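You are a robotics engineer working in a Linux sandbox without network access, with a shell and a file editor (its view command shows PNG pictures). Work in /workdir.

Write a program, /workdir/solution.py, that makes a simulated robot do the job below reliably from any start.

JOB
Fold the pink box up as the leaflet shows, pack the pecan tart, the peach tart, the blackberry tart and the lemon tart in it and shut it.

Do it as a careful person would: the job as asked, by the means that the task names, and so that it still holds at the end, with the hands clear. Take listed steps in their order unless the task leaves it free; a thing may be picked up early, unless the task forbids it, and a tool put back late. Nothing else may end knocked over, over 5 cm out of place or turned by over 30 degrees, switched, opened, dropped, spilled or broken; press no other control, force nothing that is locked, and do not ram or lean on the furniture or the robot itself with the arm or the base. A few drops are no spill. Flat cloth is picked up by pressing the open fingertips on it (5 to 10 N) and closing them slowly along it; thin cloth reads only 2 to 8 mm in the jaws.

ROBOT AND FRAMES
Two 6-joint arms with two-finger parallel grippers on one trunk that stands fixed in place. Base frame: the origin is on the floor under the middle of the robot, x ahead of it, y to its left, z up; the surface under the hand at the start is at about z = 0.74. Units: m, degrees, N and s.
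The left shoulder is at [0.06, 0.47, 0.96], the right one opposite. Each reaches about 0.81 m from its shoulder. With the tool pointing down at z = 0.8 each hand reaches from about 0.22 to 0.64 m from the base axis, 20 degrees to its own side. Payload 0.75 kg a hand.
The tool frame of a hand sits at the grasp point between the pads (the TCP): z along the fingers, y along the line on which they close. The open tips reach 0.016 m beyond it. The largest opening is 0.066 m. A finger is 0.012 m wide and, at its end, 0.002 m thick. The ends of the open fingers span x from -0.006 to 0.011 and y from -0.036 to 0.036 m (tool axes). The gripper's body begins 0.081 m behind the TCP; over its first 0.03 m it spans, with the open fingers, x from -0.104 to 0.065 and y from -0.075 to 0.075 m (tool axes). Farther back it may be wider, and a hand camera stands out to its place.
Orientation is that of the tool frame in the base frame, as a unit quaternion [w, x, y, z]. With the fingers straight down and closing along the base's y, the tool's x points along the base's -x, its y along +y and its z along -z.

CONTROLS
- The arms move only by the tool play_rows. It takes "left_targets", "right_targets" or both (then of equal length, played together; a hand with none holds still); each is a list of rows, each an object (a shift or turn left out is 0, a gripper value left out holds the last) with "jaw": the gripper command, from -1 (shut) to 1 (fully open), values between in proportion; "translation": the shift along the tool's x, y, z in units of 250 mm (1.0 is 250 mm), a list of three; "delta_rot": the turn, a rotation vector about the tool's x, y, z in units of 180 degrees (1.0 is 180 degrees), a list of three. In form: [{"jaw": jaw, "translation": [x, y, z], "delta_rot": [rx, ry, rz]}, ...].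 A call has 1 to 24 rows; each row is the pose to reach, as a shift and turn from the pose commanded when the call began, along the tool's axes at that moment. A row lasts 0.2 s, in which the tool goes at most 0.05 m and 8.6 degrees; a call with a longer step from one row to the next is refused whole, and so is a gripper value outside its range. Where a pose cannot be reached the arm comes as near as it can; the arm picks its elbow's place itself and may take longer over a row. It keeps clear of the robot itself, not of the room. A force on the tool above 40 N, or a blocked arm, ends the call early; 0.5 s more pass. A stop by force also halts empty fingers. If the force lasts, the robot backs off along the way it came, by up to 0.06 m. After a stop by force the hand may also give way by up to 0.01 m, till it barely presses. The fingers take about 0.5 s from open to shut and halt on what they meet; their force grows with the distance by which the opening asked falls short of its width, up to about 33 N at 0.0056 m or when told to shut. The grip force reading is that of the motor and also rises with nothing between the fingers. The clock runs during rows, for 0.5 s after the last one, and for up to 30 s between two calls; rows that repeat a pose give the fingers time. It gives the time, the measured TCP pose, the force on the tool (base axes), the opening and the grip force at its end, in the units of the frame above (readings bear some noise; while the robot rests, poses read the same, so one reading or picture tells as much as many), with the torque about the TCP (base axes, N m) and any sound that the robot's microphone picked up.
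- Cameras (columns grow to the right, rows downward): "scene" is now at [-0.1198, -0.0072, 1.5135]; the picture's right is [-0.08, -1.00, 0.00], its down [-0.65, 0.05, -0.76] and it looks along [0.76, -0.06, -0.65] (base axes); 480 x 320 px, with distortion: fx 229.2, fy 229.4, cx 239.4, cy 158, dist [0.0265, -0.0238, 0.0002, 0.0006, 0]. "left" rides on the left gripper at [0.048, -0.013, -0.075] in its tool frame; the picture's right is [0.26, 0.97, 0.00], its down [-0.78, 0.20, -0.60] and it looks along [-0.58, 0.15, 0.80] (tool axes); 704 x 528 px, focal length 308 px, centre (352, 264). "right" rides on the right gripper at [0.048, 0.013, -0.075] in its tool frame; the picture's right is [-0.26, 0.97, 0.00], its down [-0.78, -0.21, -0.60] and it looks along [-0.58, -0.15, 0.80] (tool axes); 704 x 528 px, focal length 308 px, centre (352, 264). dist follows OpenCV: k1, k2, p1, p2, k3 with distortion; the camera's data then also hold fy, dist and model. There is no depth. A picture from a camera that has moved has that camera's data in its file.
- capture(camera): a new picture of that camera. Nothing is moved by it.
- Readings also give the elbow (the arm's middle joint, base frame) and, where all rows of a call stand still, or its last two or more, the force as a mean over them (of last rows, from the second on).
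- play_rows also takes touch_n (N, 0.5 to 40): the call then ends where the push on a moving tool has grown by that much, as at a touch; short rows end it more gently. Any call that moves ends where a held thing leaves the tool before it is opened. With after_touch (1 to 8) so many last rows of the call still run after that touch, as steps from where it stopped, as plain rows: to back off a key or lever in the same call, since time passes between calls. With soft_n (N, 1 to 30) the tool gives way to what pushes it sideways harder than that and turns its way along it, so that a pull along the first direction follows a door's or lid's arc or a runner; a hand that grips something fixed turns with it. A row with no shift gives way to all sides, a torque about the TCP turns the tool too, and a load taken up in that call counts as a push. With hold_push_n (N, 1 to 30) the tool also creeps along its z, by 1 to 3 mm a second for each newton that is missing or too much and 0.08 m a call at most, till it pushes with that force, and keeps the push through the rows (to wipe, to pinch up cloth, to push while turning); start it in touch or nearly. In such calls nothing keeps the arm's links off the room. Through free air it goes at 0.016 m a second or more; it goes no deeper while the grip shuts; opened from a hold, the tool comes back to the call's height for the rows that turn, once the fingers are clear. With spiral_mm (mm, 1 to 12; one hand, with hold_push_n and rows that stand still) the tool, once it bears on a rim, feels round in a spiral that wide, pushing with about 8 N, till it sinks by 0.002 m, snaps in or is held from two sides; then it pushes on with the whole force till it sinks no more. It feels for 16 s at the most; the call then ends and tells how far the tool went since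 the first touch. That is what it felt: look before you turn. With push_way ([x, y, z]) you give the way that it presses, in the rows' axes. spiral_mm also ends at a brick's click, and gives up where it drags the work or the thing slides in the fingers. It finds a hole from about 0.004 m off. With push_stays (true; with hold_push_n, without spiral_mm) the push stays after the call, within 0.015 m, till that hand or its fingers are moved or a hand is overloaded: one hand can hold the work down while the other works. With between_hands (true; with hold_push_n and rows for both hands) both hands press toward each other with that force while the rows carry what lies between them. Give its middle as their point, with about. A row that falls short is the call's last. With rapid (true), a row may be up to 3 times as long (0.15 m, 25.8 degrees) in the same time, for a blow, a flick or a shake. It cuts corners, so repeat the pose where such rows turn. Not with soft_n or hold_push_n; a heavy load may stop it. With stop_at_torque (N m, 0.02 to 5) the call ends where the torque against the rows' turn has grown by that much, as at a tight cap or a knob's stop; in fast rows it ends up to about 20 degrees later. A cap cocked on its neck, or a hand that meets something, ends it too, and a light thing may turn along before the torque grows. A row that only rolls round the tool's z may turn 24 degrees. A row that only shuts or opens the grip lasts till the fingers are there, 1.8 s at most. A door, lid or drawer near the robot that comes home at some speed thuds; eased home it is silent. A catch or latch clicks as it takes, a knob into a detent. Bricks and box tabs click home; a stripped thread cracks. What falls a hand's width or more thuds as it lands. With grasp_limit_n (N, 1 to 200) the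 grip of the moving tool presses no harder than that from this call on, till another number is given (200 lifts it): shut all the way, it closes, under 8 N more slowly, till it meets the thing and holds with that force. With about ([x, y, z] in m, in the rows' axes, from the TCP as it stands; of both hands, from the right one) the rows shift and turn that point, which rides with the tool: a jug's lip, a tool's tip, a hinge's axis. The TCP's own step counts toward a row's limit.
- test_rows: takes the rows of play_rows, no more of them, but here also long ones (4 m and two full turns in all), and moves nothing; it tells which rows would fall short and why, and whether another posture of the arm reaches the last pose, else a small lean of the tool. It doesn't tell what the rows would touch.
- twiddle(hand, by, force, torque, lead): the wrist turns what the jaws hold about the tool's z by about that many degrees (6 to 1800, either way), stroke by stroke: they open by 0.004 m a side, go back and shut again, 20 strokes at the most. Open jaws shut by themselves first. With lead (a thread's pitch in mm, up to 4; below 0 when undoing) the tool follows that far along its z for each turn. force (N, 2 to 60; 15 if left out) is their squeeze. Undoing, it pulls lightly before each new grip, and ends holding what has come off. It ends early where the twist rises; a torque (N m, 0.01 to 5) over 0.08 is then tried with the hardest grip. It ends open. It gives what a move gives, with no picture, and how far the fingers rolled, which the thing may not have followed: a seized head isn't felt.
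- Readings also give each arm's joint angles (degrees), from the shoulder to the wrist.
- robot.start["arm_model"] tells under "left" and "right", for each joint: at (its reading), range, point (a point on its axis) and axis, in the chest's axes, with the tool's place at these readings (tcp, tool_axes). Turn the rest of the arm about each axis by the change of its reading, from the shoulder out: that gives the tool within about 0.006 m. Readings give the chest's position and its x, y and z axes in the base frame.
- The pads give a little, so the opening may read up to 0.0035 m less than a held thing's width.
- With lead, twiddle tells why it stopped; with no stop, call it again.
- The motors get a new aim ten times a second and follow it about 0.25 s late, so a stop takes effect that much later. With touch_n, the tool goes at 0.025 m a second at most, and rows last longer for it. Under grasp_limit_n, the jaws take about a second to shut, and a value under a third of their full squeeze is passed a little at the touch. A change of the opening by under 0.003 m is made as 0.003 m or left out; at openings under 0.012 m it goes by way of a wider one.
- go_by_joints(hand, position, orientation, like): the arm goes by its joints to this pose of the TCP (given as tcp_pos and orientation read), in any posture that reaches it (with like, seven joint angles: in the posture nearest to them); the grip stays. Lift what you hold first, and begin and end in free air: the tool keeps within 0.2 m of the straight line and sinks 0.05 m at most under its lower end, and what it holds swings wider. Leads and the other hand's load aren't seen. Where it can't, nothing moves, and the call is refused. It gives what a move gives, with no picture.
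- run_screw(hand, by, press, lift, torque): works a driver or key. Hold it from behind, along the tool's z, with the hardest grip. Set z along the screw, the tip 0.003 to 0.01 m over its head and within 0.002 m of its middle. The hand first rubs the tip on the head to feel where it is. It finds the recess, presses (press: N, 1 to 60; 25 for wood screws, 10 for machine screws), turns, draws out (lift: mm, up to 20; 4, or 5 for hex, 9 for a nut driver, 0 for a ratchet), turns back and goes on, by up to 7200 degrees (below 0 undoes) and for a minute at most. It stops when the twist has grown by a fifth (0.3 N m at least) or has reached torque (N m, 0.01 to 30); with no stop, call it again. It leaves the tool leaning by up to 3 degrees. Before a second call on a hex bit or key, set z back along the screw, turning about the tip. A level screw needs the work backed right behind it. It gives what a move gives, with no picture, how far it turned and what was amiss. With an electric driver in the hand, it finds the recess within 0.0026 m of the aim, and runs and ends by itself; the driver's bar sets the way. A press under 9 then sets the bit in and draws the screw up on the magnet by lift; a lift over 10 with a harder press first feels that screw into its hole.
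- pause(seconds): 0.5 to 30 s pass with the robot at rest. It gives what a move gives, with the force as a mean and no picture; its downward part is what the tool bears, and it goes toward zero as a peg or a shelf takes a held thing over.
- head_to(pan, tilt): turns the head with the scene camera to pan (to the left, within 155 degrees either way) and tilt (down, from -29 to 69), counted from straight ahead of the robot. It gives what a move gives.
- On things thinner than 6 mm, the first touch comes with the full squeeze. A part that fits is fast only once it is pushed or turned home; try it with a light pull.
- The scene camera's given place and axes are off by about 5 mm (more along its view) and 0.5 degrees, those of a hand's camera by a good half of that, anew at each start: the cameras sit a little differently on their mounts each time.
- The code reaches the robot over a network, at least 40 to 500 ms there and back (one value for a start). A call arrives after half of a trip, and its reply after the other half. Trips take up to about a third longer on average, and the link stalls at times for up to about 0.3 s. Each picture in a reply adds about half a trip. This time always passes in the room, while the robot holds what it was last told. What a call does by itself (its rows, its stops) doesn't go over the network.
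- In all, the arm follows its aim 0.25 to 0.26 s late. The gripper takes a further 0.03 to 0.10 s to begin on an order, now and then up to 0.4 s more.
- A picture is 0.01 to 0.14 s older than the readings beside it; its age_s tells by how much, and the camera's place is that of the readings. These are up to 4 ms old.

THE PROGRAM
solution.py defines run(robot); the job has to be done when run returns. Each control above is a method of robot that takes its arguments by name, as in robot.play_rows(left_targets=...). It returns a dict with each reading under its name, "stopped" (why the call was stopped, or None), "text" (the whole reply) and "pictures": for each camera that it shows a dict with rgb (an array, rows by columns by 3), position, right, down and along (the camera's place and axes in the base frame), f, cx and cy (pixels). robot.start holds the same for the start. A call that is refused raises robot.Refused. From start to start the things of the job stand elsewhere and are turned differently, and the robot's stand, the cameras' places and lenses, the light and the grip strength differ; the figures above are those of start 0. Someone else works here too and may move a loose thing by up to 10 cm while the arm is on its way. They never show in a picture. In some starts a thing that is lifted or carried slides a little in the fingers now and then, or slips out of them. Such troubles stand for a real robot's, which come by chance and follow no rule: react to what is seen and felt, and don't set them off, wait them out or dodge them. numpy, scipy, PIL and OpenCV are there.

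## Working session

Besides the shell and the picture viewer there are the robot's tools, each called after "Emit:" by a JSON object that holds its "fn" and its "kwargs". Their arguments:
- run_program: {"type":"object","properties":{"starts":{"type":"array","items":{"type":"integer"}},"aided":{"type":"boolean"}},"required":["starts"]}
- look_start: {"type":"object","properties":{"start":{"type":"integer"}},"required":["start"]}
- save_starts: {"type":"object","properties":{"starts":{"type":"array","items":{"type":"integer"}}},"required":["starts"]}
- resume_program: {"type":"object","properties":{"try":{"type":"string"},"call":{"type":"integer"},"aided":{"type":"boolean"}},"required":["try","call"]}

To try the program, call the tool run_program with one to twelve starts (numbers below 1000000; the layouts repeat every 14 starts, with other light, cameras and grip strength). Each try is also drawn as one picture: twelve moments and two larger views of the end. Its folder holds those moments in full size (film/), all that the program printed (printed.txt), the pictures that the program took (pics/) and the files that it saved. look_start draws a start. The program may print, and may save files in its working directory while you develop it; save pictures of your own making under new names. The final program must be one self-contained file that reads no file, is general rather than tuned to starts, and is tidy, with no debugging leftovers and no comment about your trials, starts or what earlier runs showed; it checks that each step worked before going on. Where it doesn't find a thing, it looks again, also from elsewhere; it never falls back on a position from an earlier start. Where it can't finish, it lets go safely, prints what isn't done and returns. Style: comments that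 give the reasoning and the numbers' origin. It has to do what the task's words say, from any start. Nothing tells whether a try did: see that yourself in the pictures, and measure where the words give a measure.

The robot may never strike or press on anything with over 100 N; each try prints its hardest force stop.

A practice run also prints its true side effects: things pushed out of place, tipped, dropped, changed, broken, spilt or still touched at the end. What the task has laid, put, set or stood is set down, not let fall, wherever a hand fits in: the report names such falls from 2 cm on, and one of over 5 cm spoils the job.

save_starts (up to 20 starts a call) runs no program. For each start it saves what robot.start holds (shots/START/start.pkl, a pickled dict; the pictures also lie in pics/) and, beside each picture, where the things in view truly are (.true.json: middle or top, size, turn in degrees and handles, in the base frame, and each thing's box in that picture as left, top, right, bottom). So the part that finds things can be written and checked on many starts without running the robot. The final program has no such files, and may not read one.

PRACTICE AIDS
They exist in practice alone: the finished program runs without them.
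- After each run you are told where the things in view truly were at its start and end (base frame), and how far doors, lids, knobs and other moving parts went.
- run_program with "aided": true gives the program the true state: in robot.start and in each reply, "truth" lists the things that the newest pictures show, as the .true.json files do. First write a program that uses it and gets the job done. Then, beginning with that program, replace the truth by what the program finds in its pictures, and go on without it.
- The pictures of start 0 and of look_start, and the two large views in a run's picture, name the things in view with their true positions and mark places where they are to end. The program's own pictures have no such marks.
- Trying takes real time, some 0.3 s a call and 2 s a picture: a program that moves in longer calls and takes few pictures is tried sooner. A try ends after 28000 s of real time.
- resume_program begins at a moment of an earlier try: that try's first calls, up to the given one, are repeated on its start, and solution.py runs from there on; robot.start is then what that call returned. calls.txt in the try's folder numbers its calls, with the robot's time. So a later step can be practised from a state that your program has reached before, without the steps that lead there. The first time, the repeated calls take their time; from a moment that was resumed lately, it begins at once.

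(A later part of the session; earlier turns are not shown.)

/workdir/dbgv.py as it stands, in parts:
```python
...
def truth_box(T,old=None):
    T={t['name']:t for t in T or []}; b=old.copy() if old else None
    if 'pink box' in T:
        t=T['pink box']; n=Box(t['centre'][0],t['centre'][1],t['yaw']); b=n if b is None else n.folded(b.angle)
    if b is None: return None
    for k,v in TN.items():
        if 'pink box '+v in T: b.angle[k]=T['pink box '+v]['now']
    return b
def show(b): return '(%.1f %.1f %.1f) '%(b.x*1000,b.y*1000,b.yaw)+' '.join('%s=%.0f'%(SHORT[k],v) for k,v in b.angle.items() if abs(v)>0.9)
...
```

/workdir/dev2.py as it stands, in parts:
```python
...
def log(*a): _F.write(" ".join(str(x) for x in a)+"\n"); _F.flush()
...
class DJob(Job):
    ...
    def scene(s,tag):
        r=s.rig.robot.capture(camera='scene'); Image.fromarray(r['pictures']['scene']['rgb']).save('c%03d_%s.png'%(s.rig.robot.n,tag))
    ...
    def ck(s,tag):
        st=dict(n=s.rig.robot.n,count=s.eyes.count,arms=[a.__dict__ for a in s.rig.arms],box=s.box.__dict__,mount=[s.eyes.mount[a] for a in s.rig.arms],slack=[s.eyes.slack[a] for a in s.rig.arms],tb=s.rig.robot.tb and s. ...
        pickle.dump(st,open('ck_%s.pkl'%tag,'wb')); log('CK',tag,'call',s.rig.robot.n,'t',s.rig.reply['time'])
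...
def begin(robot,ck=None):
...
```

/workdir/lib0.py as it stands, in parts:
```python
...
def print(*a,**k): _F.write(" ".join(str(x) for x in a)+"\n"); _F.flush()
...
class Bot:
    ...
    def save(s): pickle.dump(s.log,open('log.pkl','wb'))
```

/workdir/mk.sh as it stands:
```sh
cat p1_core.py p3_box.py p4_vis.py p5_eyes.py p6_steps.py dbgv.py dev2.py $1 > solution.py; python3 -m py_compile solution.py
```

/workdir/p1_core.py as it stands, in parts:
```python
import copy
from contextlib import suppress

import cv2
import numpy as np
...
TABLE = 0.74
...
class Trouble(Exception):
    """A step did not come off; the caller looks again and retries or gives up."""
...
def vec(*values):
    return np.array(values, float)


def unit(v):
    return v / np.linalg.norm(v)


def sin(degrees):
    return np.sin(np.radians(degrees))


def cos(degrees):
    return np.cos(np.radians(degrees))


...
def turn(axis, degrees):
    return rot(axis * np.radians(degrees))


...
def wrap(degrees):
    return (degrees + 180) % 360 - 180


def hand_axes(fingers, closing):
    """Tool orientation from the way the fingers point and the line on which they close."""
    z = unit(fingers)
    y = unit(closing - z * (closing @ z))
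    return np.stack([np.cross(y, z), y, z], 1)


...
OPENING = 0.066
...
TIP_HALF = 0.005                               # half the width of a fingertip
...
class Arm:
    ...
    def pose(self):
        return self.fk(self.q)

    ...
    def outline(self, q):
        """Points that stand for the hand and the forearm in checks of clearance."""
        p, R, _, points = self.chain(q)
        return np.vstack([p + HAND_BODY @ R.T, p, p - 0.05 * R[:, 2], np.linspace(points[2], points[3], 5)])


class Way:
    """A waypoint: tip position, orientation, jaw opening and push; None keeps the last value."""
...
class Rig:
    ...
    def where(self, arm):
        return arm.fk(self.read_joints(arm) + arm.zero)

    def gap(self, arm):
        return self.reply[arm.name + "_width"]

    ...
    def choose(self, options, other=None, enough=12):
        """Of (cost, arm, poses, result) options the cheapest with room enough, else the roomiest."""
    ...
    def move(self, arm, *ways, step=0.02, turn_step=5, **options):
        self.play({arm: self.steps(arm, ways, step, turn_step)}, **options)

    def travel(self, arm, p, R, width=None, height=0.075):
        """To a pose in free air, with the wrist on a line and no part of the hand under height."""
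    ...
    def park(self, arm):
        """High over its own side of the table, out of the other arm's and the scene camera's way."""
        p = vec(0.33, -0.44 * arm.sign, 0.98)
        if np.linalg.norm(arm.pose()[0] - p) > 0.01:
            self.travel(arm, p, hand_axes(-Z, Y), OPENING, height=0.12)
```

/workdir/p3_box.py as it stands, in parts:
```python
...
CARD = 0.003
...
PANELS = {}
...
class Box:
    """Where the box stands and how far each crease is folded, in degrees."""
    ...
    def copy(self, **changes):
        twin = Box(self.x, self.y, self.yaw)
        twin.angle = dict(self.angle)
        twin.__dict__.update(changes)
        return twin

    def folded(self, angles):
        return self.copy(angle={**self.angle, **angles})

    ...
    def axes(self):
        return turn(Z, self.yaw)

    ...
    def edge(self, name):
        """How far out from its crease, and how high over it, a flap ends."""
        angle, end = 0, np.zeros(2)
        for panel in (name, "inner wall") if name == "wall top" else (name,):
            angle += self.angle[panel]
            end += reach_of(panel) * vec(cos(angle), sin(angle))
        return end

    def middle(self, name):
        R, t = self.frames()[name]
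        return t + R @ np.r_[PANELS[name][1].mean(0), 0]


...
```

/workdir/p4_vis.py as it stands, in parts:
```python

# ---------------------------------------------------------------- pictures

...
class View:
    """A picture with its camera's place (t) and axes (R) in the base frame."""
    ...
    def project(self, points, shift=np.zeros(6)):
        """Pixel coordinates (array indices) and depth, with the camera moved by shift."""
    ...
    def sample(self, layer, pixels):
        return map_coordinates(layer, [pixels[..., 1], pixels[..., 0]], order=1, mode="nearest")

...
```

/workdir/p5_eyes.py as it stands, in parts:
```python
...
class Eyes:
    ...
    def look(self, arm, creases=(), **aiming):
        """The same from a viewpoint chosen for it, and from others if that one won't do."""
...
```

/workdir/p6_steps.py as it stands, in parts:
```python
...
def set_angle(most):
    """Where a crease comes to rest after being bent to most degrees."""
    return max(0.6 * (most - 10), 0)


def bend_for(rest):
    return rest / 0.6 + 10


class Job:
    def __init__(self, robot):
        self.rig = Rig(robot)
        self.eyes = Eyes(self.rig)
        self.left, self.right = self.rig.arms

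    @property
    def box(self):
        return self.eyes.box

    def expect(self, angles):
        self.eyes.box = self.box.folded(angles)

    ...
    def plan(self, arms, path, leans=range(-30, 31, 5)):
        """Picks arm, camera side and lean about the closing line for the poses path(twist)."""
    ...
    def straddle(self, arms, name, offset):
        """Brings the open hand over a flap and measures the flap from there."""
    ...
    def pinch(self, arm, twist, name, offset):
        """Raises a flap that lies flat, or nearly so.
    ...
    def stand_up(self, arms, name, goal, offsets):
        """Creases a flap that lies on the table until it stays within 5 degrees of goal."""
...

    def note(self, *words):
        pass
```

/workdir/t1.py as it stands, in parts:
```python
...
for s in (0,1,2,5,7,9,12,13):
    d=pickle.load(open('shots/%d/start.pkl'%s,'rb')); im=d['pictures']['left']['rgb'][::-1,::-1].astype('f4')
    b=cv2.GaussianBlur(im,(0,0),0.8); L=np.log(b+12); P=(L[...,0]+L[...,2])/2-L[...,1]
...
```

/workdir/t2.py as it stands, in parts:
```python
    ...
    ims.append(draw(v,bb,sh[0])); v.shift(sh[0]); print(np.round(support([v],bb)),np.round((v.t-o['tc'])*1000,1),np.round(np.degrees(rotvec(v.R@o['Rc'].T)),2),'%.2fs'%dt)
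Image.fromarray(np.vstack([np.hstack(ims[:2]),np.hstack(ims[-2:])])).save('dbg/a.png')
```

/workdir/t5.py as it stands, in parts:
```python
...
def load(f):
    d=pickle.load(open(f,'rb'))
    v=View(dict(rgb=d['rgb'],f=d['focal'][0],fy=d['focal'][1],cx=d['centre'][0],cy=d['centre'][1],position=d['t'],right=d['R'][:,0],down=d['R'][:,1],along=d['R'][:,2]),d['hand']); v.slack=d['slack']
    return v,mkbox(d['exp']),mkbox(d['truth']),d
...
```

```bash
cd /workdir; python3 - <<'E'
s=open('p6_steps.py').read()
a=s.index("    def note(self")
new='''    # -- moving the box

    def drag(self, arm, x, y):
        """Slides the flat blank under two fingertips, which grip it better than the table does."""
        rig = self.rig
        start = self.box.point(0, 0.05, CARD)
        shift = vec(x - self.box.x, y - self.box.y, 0)
        across = np.cross(Z, unit(start - arm.shoulder))

        def path(twist):
            R = hand_axes(-Z, across) @ twist
            return [(against(start + step, Z, R), R) for step in (0.06 * Z, 0 * Z, shift, shift + 0.06 * Z)]

        above, first, last, clear = path(self.plan([arm], path)[1])
        rig.park(self.other(arm))
        rig.travel(arm, *above, OPENING)
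        rig.move(arm, Way(first[0] + 0.005 * Z), Way(*first), Way(push=-7 * Z), Way(), Way(*last), Way(), Way(),
                 Way(push=0 * Z), Way(*clear), step=0.012)
        self.eyes.box = self.box.copy(x=x, y=y)
        self.eyes.look(arm)

    def carry(self, x, y, yaw):
        """Takes the box by a side wall and slides it to a new place; yaw may differ by any amount."""
        rig, box = self.rig, self.box
        stages = [box.copy(x=box.x + f * (x - box.x), y=box.y + f * (y - box.y), yaw=box.yaw + f * (yaw - box.yaw))
                  for f in np.linspace(0, 1, 2 + int(abs(yaw - box.yaw) / 10))]
        options = []
        for name in ("side-", "side+"):
            if box.angle[name] < 50:
                continue
            frames = [stage.frames()[name] for stage in stages]
            side = X if name == "side+" else -X
            for arm, flip, lean, offset in product(rig.arms, (0, 180), range(-30, 31, 10), (-0.04, 0, 0.04)):
                hold = hand_axes(-side, Z) @ turn(Z, flip) @ turn(Y, lean)
                poses = [(t + R @ (0.108 * side + offset * Y), R @ hold) for R, t in frames]
                poses = [backed(poses[0], 0.06), *poses, backed(poses[-1], 0.06)]
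                options.append((0.2 * abs(lean) + 50 * abs(offset), arm, poses, (arm, poses)))
        arm, poses = rig.choose(options)
        rig.park(self.other(arm))
        rig.travel(arm, *poses[0], 0.035)
        rig.move(arm, Way(*poses[1]), Way(), Way(width=0), *[Way()] * 6, grasp_limit_n=10)
        self.note("grip", arm)
        if rig.gap(arm) > 0.006:
            rig.move(arm, Way(width=0.035), Way(), Way(*poses[0]), grasp_limit_n=200)
            raise Trouble("the side wall was not between the fingers")
        rig.move(arm, *[Way(*pose) for pose in poses[2:-1]], Way(), step=0.012, turn_step=4)
        self.note("carried", arm)
        rig.move(arm, Way(width=0.035), Way(), Way(), Way(*poses[-1]), grasp_limit_n=200)
        self.eyes.box = stages[-1].copy(yaw=wrap(yaw))
        self.eyes.look(arm, ["side-", "side+"])

    # -- folding with one hand while the other holds the box

    def hold(self, arm, spot, away, leans=(30, 35, 25, 40)):
        """Presses the box down with shut fingers; the hand leans away from the work."""
        rig = self.rig
        point, options = self.box.point(*spot), []
        for (rank, lean), heading, roll in product(enumerate(leans), (0, -20, 20), range(0, 360, 90)):
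            R = leaning(turn(Z, heading) @ self.box.axes @ away, lean, roll)
            poses = [(against(point, Z, R) + lift * Z, R) for lift in (0.075, 0.005, 0)]
            # The dummy camera, on the tool's -x side, stands out the most: keep it off the work.
            options.append((rank + 0.1 * abs(heading) + 6 * (R[:, 0] @ self.box.axes @ away), arm, poses, poses))
        above, near, down = rig.choose(options)
        rig.park(self.other(arm))
        rig.travel(arm, *above, 0)
        rig.move(arm, Way(*near), Way(), Way(*down), Way(push=-7 * Z))

    def let_go(self, arm):
        self.rig.move(arm, Way(push=0 * Z), Way(arm.pose()[0] + 0.075 * Z))
        self.rig.park(arm)

    def sweep_ear(self, arm, name, most):
        """Pushes an ear round to most degrees with shut fingers, and lets it come back."""
        rig, other = self.rig, self.other(arm)
        start = self.box.angle[name]
        frames = [self.box.folded({name: angle}).frames()[name]
                  for angle in np.r_[np.arange(start - 18, most, 9.0), most]]
        # On the ear's outer face, 36 mm from its crease and 16 mm under its top edge.
        spot = vec(0.110 if "+" in name else -0.110, 0.1145 if "back" in name else -0.1145, -CARD / 2)
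        inward = unit((arm.shoulder - self.box.middle(name)) * vec(1, 1, 0))
        options = []
        for lean, heading, roll in product(range(0, 36, 5), (0, -30, 30), range(0, 360, 45)):
            R = leaning(turn(Z, heading) @ inward, lean, roll)
            arc = [(against(t + F @ spot, -F[:, 2], R, 0.016), R) for F, t in frames]
            poses = [(arc[0][0] + 0.05 * Z, R), *arc]
            options.append((0.3 * lean + 0.02 * abs(heading), arm, poses[::3] + poses[-1:], poses))
        poses = rig.choose(options, other.outline(other.q))
        rig.travel(arm, *poses[0], 0)
        rig.move(arm, *[Way(*pose) for pose in poses[1:]], *[Way()] * 10)
        self.note("ear %d" % most, arm)
        back = poses[:-9:-1]
        rig.move(arm, *[Way(*pose) for pose in back], Way(back[-1][0] + 0.05 * Z))
        self.expect({name: max(start, set_angle(most))})

    def turn_in_ear(self, arm, name, goal):
        extra = 0
        for _ in range(4):
            self.sweep_ear(arm, name, min(bend_for(goal) + extra, 165))
            self.eyes.look(arm, [name])
            if self.box.angle[name] > goal - 8:
                return
            extra += min((goal - self.box.angle[name]) / 0.6, 15)
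        raise Trouble("the %s doesn't stay in" % name)

'''
s=s[:a]+new+s[a:]
s=s.replace('''class Job:
''','''def leaning(way, lean, roll):
    """A hand whose body leans by lean degrees toward way; at roll 0 its fingers close along way."""
    return hand_axes(-sin(lean) * way - cos(lean) * Z, way) @ turn(Z, roll)


def against(point, normal, R, depth=0.0):
    """Where the tip is when the last depth of the shut fingers touches the plane through point."""
    corners = np.array([(x * (TIP_HALF + 0.3 * h), y * (0.002 + 0.36 * h), -h)
                        for h in (0, depth) for x in (-1, 1) for y in (-1, 1)])
    return point - normal * (corners @ R.T @ normal).min()


def backed(pose, distance):
    return pose[0] - distance * pose[1][:, 2], pose[1]


class Job:
''')
open('p6_steps.py','w').write(s)
s=open('p1_core.py').read()
s=s.replace("from contextlib import suppress\n","from contextlib import suppress\nfrom itertools import product\n")
open('p1_core.py','w').write(s)
E
cat > e1.py <<'E'
def main(robot):
    j,_=begin(robot,'023_start8/ck_cal.pkl'); rig,eyes=j.rig,j.eyes; L,R=rig.arms
    j.drag(L,0.43,0.21)
    j.stand_up([L],'side+',88,[0.0]); j.ck('s1')
    j.stand_up([L],'side-',88,[0.0]); j.ck('s2')
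    for k in range(1):
        arm,tw=j.straddle([L],'wall top',0); j.pinch(arm,tw,'wall top',0); eyes.look(arm,['wall top','inner wall'])
    j.ck('wt')
    j.carry(0.43,0.04,0); j.ck('st')
    j.hold(L,(0,0.05,CARD),Y)
    for n in ('front ear-','front ear+'): j.turn_in_ear(R,n,80)
    j.ck('fe')
E
sh mk.sh e1.py
```

```text
(no output)
```

Emit:
{"fn": "resume_program", "kwargs": {"try": "023_start8", "call": 22, "aided": true}}

```text
start 8: the program ran to its end; ended at 72 s after 12 calls; force stops 0; side effects: none; picture: runs/036_start8/film.png
truly, at the start (base frame, m): pink box middle [0.445, 0.049, 0.741], turned 1.0 degrees; pecan tart middle [0.453, -0.267, 0.755], turned -179.0 degrees; pink box inside top [0.445, 0.051, 0.743], turned 1.0 degrees; peach tart middle [0.371, -0.269, 0.755], turned -142.0 degrees; blackberry tart middle [0.455, -0.357, 0.755], turned -105.0 degrees; lemon tart middle [0.373, -0.359, 0.755], turned -68.0 degrees; small baking sheet middle [0.413, -0.313, 0.744], turned -179.0 degrees; pink box left side middle [0.343, 0.048, 0.741], turned to -0.0 degrees (shut 90.0, open 0.0); pink box left front ear middle [0.344, -0.059, 0.741], turned to -0.0 degrees (shut 90.0, open 0.0); pink box left back ear middle [0.342, 0.155, 0.741], turned to 0.0 degrees (shut 90.0, open 0.0); pink box front wall middle [0.446, -0.058, 0.741], turned to -0.0 degrees (shut 90.0, open 0.0); pink box wall top middle [0.446, -0.087, 0.741], turned to -0.0 degrees (shut 90.0, open 0.0); pink box inner wall middle [0.446, -0.115, 0.741], turned to 0.0 degrees (shut 90.0, open 0.0); pink box back wall middle [0.444, 0.157, 0.741], turned to -0.0 degrees (shut 90.0, open 0.0); pink box left lid wing middle [0.351, 0.261,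 0.741], turned to 0.0 degrees (shut 90.0, open 0.0); pink box right side middle [0.547, 0.05, 0.741], turned to -0.0 degrees (shut 90.0, open 0.0)
truly, at the end (base frame, m): pink box middle [0.442, 0.145, 0.742], turned 3.0 degrees; pecan tart middle [0.453, -0.267, 0.755], turned -179.0 degrees; pink box inside top [0.441, 0.147, 0.743], turned 3.0 degrees; peach tart middle [0.371, -0.269, 0.755], turned -142.0 degrees; blackberry tart middle [0.455, -0.357, 0.755], turned -105.0 degrees; lemon tart middle [0.373, -0.359, 0.755], turned -68.0 degrees; pink box left back ear middle [0.334, 0.246, 0.742], turned to 0.2 degrees (shut 90.0, open 0.0); pink box left side middle [0.34, 0.139, 0.742], turned to 0.1 degrees (shut 90.0, open 0.0); pink box back wall middle [0.436, 0.252, 0.742], turned to -0.0 degrees (shut 90.0, open 0.0); pink box left lid wing middle [0.338, 0.352, 0.742], turned to 0.1 degrees (shut 90.0, open 0.0); pink box left front ear middle [0.346, 0.032, 0.742], turned to 0.0 degrees (shut 90.0, open 0.0); pink box lid middle [0.43, 0.354, 0.741], turned to 0.0 degrees (shut 90.0, open 0.0); pink box front wall middle [0.448, 0.038, 0.742], turned to -0.0 degrees (shut 90.0, open 0.0); pink box right back ear middle [0.537, 0.257, 0.742], turned to 0.1 degrees (shut 90.0, open 0.0); pink box right side middle [0.544, 0.151, 0.742], turned to 0.1 degrees (shut 90.0, open 0.0); pink box wall top middle [0.449, 0.009, 0.741], turned to 0.0 degrees (shut 90.0, open 0.0)
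truly, parts that move: pink box left side turns from 90 (shut) to 0 (open) degrees: -0 at the start, -0 to 0.1 on the way, 0.1 at the end; pink box left front ear turns from 90 (shut) to 0 (open) degrees: -0 at the start, -0 to -0 on the way, 0 at the end; pink box left back ear turns from 90 (shut) to 0 (open) degrees: 0 at the start, 0 to 0.2 on the way, 0.2 at the end; pink box front wall turns from 90 (shut) to 0 (open) degrees: -0 at the start, -0 to -0 on the way, -0 at the end; pink box wall top turns from 90 (shut) to 0 (open) degrees: -0 at the start, -0 to -0 on the way, 0 at the end; pink box inner wall turns from 90 (shut) to 0 (open) degrees: 0 at the start, 0 to 0 on the way, 0 at the end; pink box back wall turns from 90 (shut) to 0 (open) degrees: -0 at the start, -0 to -0 on the way, -0 at the end; pink box left lid wing turns from 90 (shut) to 0 (open) degrees: 0 at the start, 0 to 0.1 on the way, 0.1 at the end
```

```bash
cd /workdir; cut -c1-150 runs/036_start8/log.txt | grep -Ev " t(9|1.|2.|3[0-5]) | pinch " | head -60
```

```text
LOOK9 FAILED (430.0 210.0 0.7)  sup 1/185 sd  | true (442.0 145.0 3.0) 
LOOK10 FAILED (430.0 210.0 0.7)  sup 4/213 sd  | true (442.0 145.0 3.0) 
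LOOK11 FAILED (430.0 210.0 0.7)  sup 14/286 sd  | true (442.0 145.0 3.0) 
LOOK12 FAILED (430.0 210.0 0.7)  sup 11/223 sd  | true (442.0 145.0 3.0) 
Traceback (most recent call last):
  File "solution.py", line 1279, in run
    try: main(robot)
         ~~~~^^^^^^^
  File "solution.py", line 1283, in main
    j.drag(L,0.43,0.21)
    ~~~~~~^^^^^^^^^^^^^
  File "solution.py", line 1111, in drag
    self.eyes.look(arm)
    ~~~~~~~~~~~~~~^^^^^
  File "solution.py", line 902, in look
    raise Trouble("the box is not as it should be")
<run_path>.Trouble: the box is not as it should be
```

```bash
cd /workdir
cat > p4b_scene.py <<'E'


# ---------------------------------------------------------------- the table from above

CELL = 0.004
GRID_CORNER, GRID_SHAPE = vec(-0.1, -0.8), (340, 400)


def from_above(view, layer, height=CARD):
    """A picture's layer laid out on the table's plane: rows along x, columns along y."""
    cells = np.indices(GRID_SHAPE).reshape(2, -1).T * CELL + GRID_CORNER
    pixels, _ = view.project(np.c_[cells, np.full(len(cells), TABLE + height)])
    return view.sample(layer, pixels).reshape(GRID_SHAPE)
E
cat > L.py <<'E'
exec(''.join(open('/workdir/'+f).read() for f in('p1_core.py','p3_box.py','p4_vis.py','p4b_scene.py','dbgv.py')))
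E
cat > t7.py <<'E'
exec(open('L.py').read())
ims=[]
for s in range(14):
    st=pickle.load(open('shots/%d/start.pkl'%s,'rb')); v=View(st['pictures']['scene'])
    im=np.dstack([from_above(v,v.rgb[...,k].astype('f4')) for k in range(3)]).astype('u1')
    im=np.ascontiguousarray(im)
    for x in(0.3,0.6): im[int((x+.1)/CELL),::4]=(0,255,0)
    for y in(-.2,0,.5): im[::4,int((y+.8)/CELL)]=(0,255,0)
    im=np.ascontiguousarray(im[::-1,::-1][60:290,15:360]); cv2.putText(im,str(s),(5,15),0,.5,(255,255,0)); ims.append(im)
ims+= [ims[0]*0]*2
Image.fromarray(np.vstack([np.hstack(ims[k:k+4]) for k in range(0,16,4)])).save('dbg/a.png')
E
python3 t7.py
```

```text
(no output)
```

View /workdir/dbg/a.png

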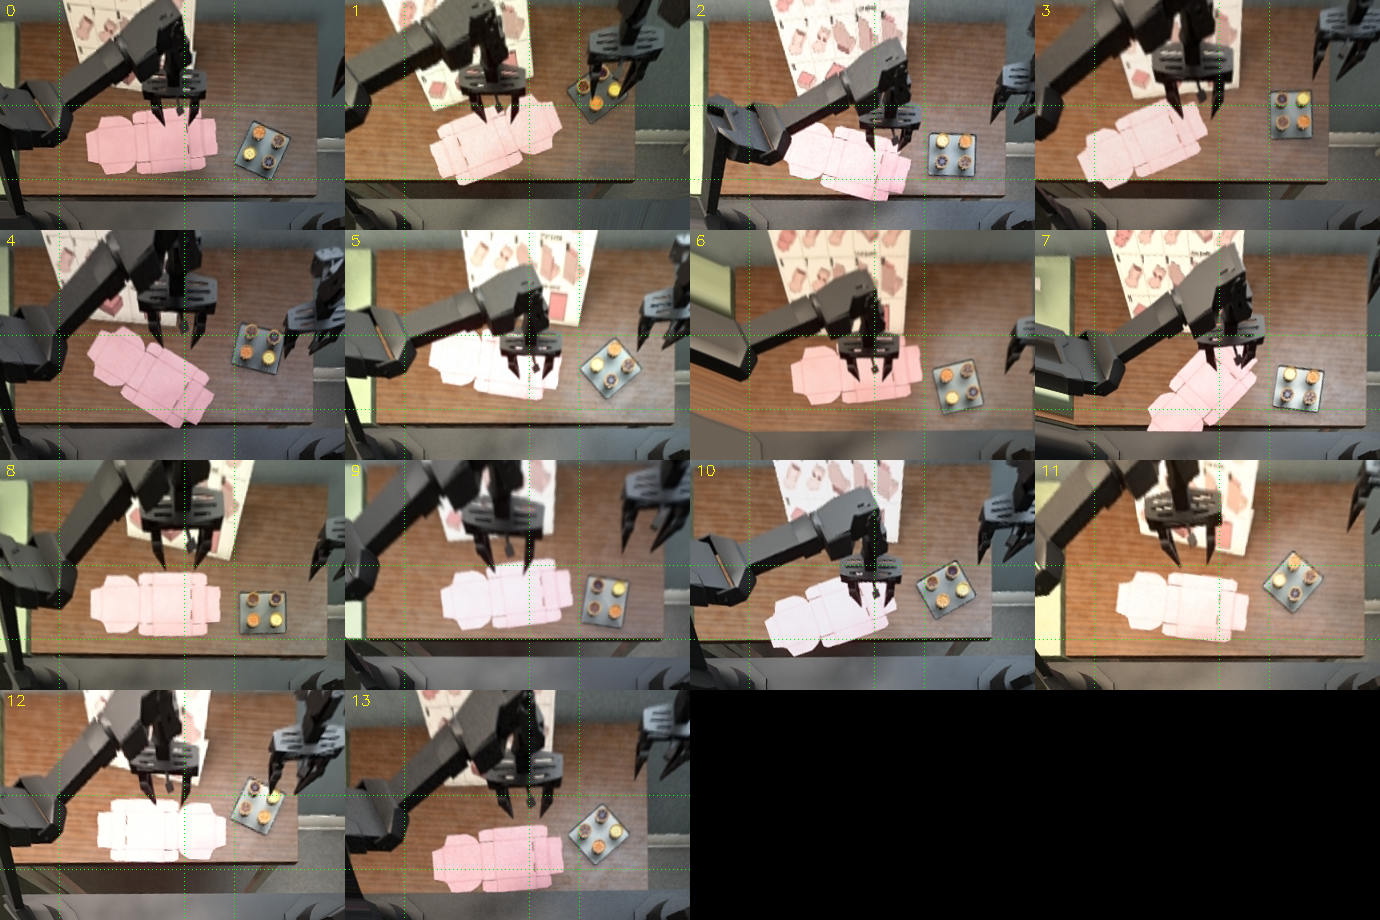

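```bash
cd /workdir; cat > p4b_scene.py <<'E'


# ---------------------------------------------------------------- the table from above

CELL = 0.004
GRID_CORNER, GRID_SHAPE = vec(-0.1, -0.8), (300, 400)
STENCIL = 100                                  # cells from a stencil's middle to its border
LEAFLET_HALF = 0.19                            # half the leaflet's width, as seen from above


def grid_cells():
    return np.indices(GRID_SHAPE).reshape(2, -1).T * CELL + GRID_CORNER


def from_above(view, layer, height):
    """A picture's layer laid out on a level plane over the table: rows along x, columns along y."""
    cells = grid_cells()
    pixels, _ = view.project(np.c_[cells, np.full(len(cells), TABLE + height)])
    return view.sample(layer, pixels).reshape(GRID_SHAPE)


def stencil(shapes):
    """Paints (outline, value) pairs in their order; outlines are in m from the stencil's middle."""
    image = np.zeros((2 * STENCIL + 1,) * 2, "u1")
    for outline, value in shapes:
        cv2.fillPoly(image, [((outline[:, 1::-1] / CELL + STENCIL) * 16).astype("i4")], value, shift=4)
    return image


def rim(image, cells):
    """A band round all that is painted."""
    return (cv2.dilate(image, cv2.getStructuringElement(cv2.MORPH_ELLIPSE, (2 * cells + 1,) * 2)) > 0) & (image == 0)


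def rectangle(x0, x1, y0, y1, yaw):
    return np.array([(x0, y0, 0), (x1, y0, 0), (x1, y1, 0), (x0, y1, 0)]) @ turn(Z, yaw).T


def best_match(image, pattern, yaws, low, high):
    """Where between low and high the image is highest in pattern(yaw)[0] against pattern(yaw)[1].

    Returns the contrast, in units of the scatter within both regions, and x, y and yaw.
    """
    cells = grid_cells()
    allowed = ((cells > low) & (cells < high)).all(1)
    best = (-np.inf,)
    for yaw in yaws:
        means, scatter = [], 0.05 ** 2
        for region in pattern(yaw):
            kernel = region.astype("f4") / max(region.sum(), 1)
            means.append(cv2.filter2D(image, -1, kernel))
            scatter = scatter + cv2.filter2D(image ** 2, -1, kernel) - means[-1] ** 2
        score = np.where(allowed, ((means[0] - means[1]) / np.sqrt(scatter)).ravel(), -np.inf)
        best = max(best, (score.max(), *cells[score.argmax()], yaw))
    return best


def card_level(view):
    """Brightness in red and blue, in which card and paper outshine wood; shade counts as wood."""
    level = from_above(view, view.light, CARD)
    return np.maximum(level, np.percentile(level[110:170, 120:320], 35))


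def find_box(view, box, yaws):
    """The box's place in the scene picture, with its creases as given."""
    def pattern(yaw):
        shapes = []
        for name, (R, t) in box.copy(yaw=yaw).frames().items():
            corners = np.c_[PANELS[name][1], np.zeros(len(PANELS[name][1]))] @ R.T + t
            cast = view.t + (corners - view.t) * (view.t[2] - TABLE - CARD) / (view.t[2] - corners[:, 2:])
            # Only faces that look upward are sure to be bright.
            shapes.append((corners[:, 2].mean(), cast - box.point(0, 0, 0), 2 if abs(R[2, 2]) > 0.8 else 1))
        image = stencil(shape[1:] for shape in sorted(shapes, key=lambda shape: shape[0]))
        return image == 2, rim(image, 5)

    level = card_level(view)
    _, x, y, yaw = best_match(level, pattern, yaws, (0.2, -0.3), (0.65, 0.6))
    score, x, y, yaw = best_match(level, pattern, yaw + np.arange(-4, 4.1), (x - 0.03, y - 0.03), (x + 0.03, y + 0.03))
    return box.copy(x=x, y=y, yaw=wrap(yaw)), score


def find_leaflet(view, box):
    """The middle of the leaflet's foot, and the way it faces: a white sheet behind the flat blank."""
    def pattern(yaw):
        sheet = stencil([(rectangle(0, 0.2, -LEAFLET_HALF, LEAFLET_HALF, yaw), 1)])
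        front = stencil([(rectangle(-0.03, 0.06, -0.25, 0.25, yaw), 1)]) > 0
        return front & (sheet > 0), front & rim(sheet, 6)

    level = card_level(view)
    blank = stencil([(np.c_[outline, np.zeros(len(outline))] @ box.axes.T, 1) for _, outline in PANELS.values()])
    rows, columns = np.nonzero(cv2.dilate(blank, np.ones((5, 5), "u1")))
    row, column = np.round((vec(box.x, box.y) - GRID_CORNER) / CELL).astype(int) - STENCIL
    level[rows + row, columns + column] = level.min()
    score, x, y, yaw = best_match(level, pattern, range(-30, 31, 3), (0.45, -0.3), (0.85, 0.5))
    return vec(x, y, TABLE), turn(Z, yaw), score


def find_tray(view):
    """Roughly where the tarts are: four warm spots, 82 by 90 mm apart, on a grey sheet on warm wood."""
    def places(yaw):
        return rectangle(-0.041, 0.041, -0.045, 0.045, yaw)

    def pattern(yaw):
        image = stencil([(rectangle(-0.085, 0.085, -0.095, 0.095, yaw), 1)]
                        + [(place + radius * CIRCLE, value) for radius, value in ((0.036, 2), (0.024, 3))
                           for place in places(yaw)])
        return (image == 3) | rim(image, 3), image == 1

    warmth = np.log((view.smooth[..., 0] + 12) / (view.smooth[..., 2] + 12))
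    score, x, y, yaw = best_match(from_above(view, warmth, 0.015), pattern, range(0, 180, 6), (0.25, -0.6), (0.8, 0.1))
    return places(yaw) + vec(x, y, TABLE), score


CIRCLE = np.array([turn(Z, angle) @ X for angle in range(0, 360, 10)])
E
cat > t7.py <<'E'
exec(open('L.py').read())
import time,glob
ims=[]
for s in range(14):
    st=pickle.load(open('shots/%d/start.pkl'%s,'rb')); v=View(st['pictures']['scene']); t0=time.process_time()
    T=json.load(open(glob.glob('shots/%d/pics/*scene.true.json'%s)[0])); T=T if isinstance(T,list) else T['things']
    tb=truth_box(T); tt=np.array([t['centre'][:2] for t in T if t['name'].endswith('tart')])
    b,sc=find_box(v,Box(.42,.1,0),range(-180,180,6)); f,F,sl=find_leaflet(v,b); ts,stt=find_tray(v)
    print(s,show(b),'%.1f'%sc,'err',np.round([(b.x-tb.x)*1000,(b.y-tb.y)*1000,wrap(b.yaw-tb.yaw)]),'leaf',f[:2].round(3),'%.1f'%sl,'tray %.1f'%stt,np.round(1000*np.linalg.norm(ts[:,None,:2]-tt,axis=2).min(0)) if len(tt) else '','%.1fs'%(time.process_time()-t0))
    im=np.dstack([from_above(v,v.rgb[...,k].astype('f4'),CARD) for k in range(3)]).astype('u1')
    im=np.ascontiguousarray(im); px=lambda p:tuple(np.round((p[:2]-GRID_CORNER)/CELL).astype(int)[::-1].tolist())
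    cv2.line(im,px(f+F@Y*LEAFLET_HALF),px(f-F@Y*LEAFLET_HALF),(0,255,0))
    for t in ts: cv2.circle(im,px(t),6,(0,255,0))
    im=np.ascontiguousarray(im[::-1,::-1][40:230,15:360]); cv2.putText(im,str(s),(5,15),0,.5,(255,255,0)); ims.append(im)
ims+= [ims[0]*0]*2
Image.fromarray(np.vstack([np.hstack(ims[k:k+4]) for k in range(0,16,4)])).save('dbg/a.png')
E
python3 t7.py
```

```text
0 (460.0 64.0 5.0)  3.0 err [-2. -2.  0.] leaf [0.848 0.292] 0.9 tray 1.2 [7. 7. 7. 8.] 2.6s
1 (440.0 196.0 -158.0)  3.0 err [6. 6. 1.] leaf [0.58  0.364] 0.7 tray 0.9 [6. 4. 5. 3.] 2.6s
2 (360.0 52.0 -15.0)  2.3 err [-6. -1.  0.] leaf [0.732 0.14 ] 1.7 tray 1.1 [4. 3. 7. 6.] 2.6s
3 (472.0 248.0 23.0)  3.5 err [  3. -10.  -1.] leaf [0.636 0.204] 1.0 tray 1.1 [ 8.  9. 12. 12.] 2.5s
4 (400.0 80.0 -31.0)  4.7 err [ 8. 10.  0.] leaf [0.648 0.224] 1.1 tray 1.1 [11.  9. 13. 11.] 2.5s
5 (476.0 68.0 -9.0)  1.5 err [-1. -4.  0.] leaf [0.84  0.112] 1.0 tray 1.0 [10.  8. 10.  8.] 2.5s
6 (460.0 4.0 6.0)  1.4 err [-8. -5.  0.] leaf [0.812 0.172] 1.2 tray 1.2 [8. 8. 7. 6.] 2.5s
7 (412.0 24.0 44.0)  1.6 err [ -9. -20.  -2.] leaf [0.772 0.192] 1.4 tray 1.0 [17. 14. 17. 15.] 2.5s
8 (444.0 48.0 0.0)  4.8 err [-1. -1. -1.] leaf [ 0.64  -0.084] 0.8 tray 1.1 [ 8.  8. 10. 10.] 2.7s
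9 (484.0 24.0 7.0)  4.0 err [ 11. -10.   0.] leaf [0.848 0.012] 0.5 tray 1.1 [17. 19. 14. 16.] 2.5s
10 (428.0 112.0 19.0)  2.2 err [9. 9. 1.] leaf [0.836 0.212] 1.3 tray 1.2 [14. 14. 15. 15.] 2.6s
11 (432.0 80.0 -6.0)  4.3 err [-5. -2.  1.] leaf [0.664 0.036] 0.9 tray 1.0 [11. 10. 10.  9.] 2.6s
12 (460.0 160.0 179.0)  3.4 err [-14.  13.   0.] leaf [ 0.56 -0.18] 0.4 tray 1.1 [28. 26. 28. 26.] 2.6s
13 (344.0 60.0 5.0)  3.7 err [-6.  7.  1.] leaf [0.848 0.38 ] 0.7 tray 1.0 [6. 5. 8. 6.] 2.7s
```

View /workdir/dbg/a.png

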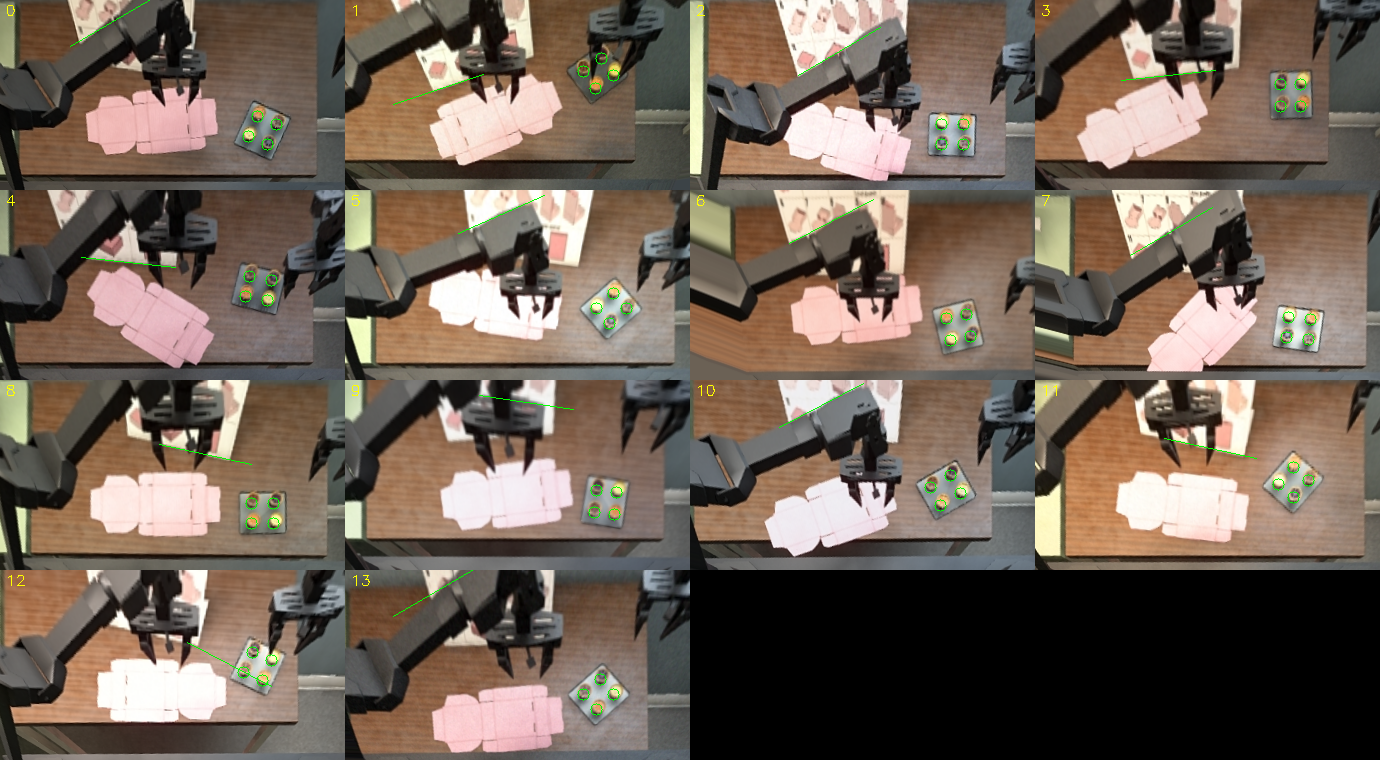

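```bash
cd /workdir && ls && cat mk.sh && wc -l p*.py dev2.py dbgv.py e1.py
```

```text
L.py
__pycache__
cal.pkl
dbg
dbgv.py
dev1.py
dev2.py
e1.py
e2.py
kin0.py
klib.py
lib0.py
mk.sh
mont.py
old
p1_core.py
p3_box.py
p4_vis.py
p4b_scene.py
p5_eyes.py
p6_steps.py
pics
rect.py
runs
shots
solution.py
start0
t1.py
t2.py
t3.py
t4.py
t5.py
t6.py
t7.py
vis0.py
cat p1_core.py p3_box.py p4_vis.py p5_eyes.py p6_steps.py dbgv.py dev2.py $1 > solution.py; python3 -m py_compile solution.py
  374 p1_core.py
   96 p3_box.py
  300 p4_vis.py
  114 p4b_scene.py
  132 p5_eyes.py
  295 p6_steps.py
   62 dev2.py
   21 dbgv.py
   12 e1.py
 1406 total
```

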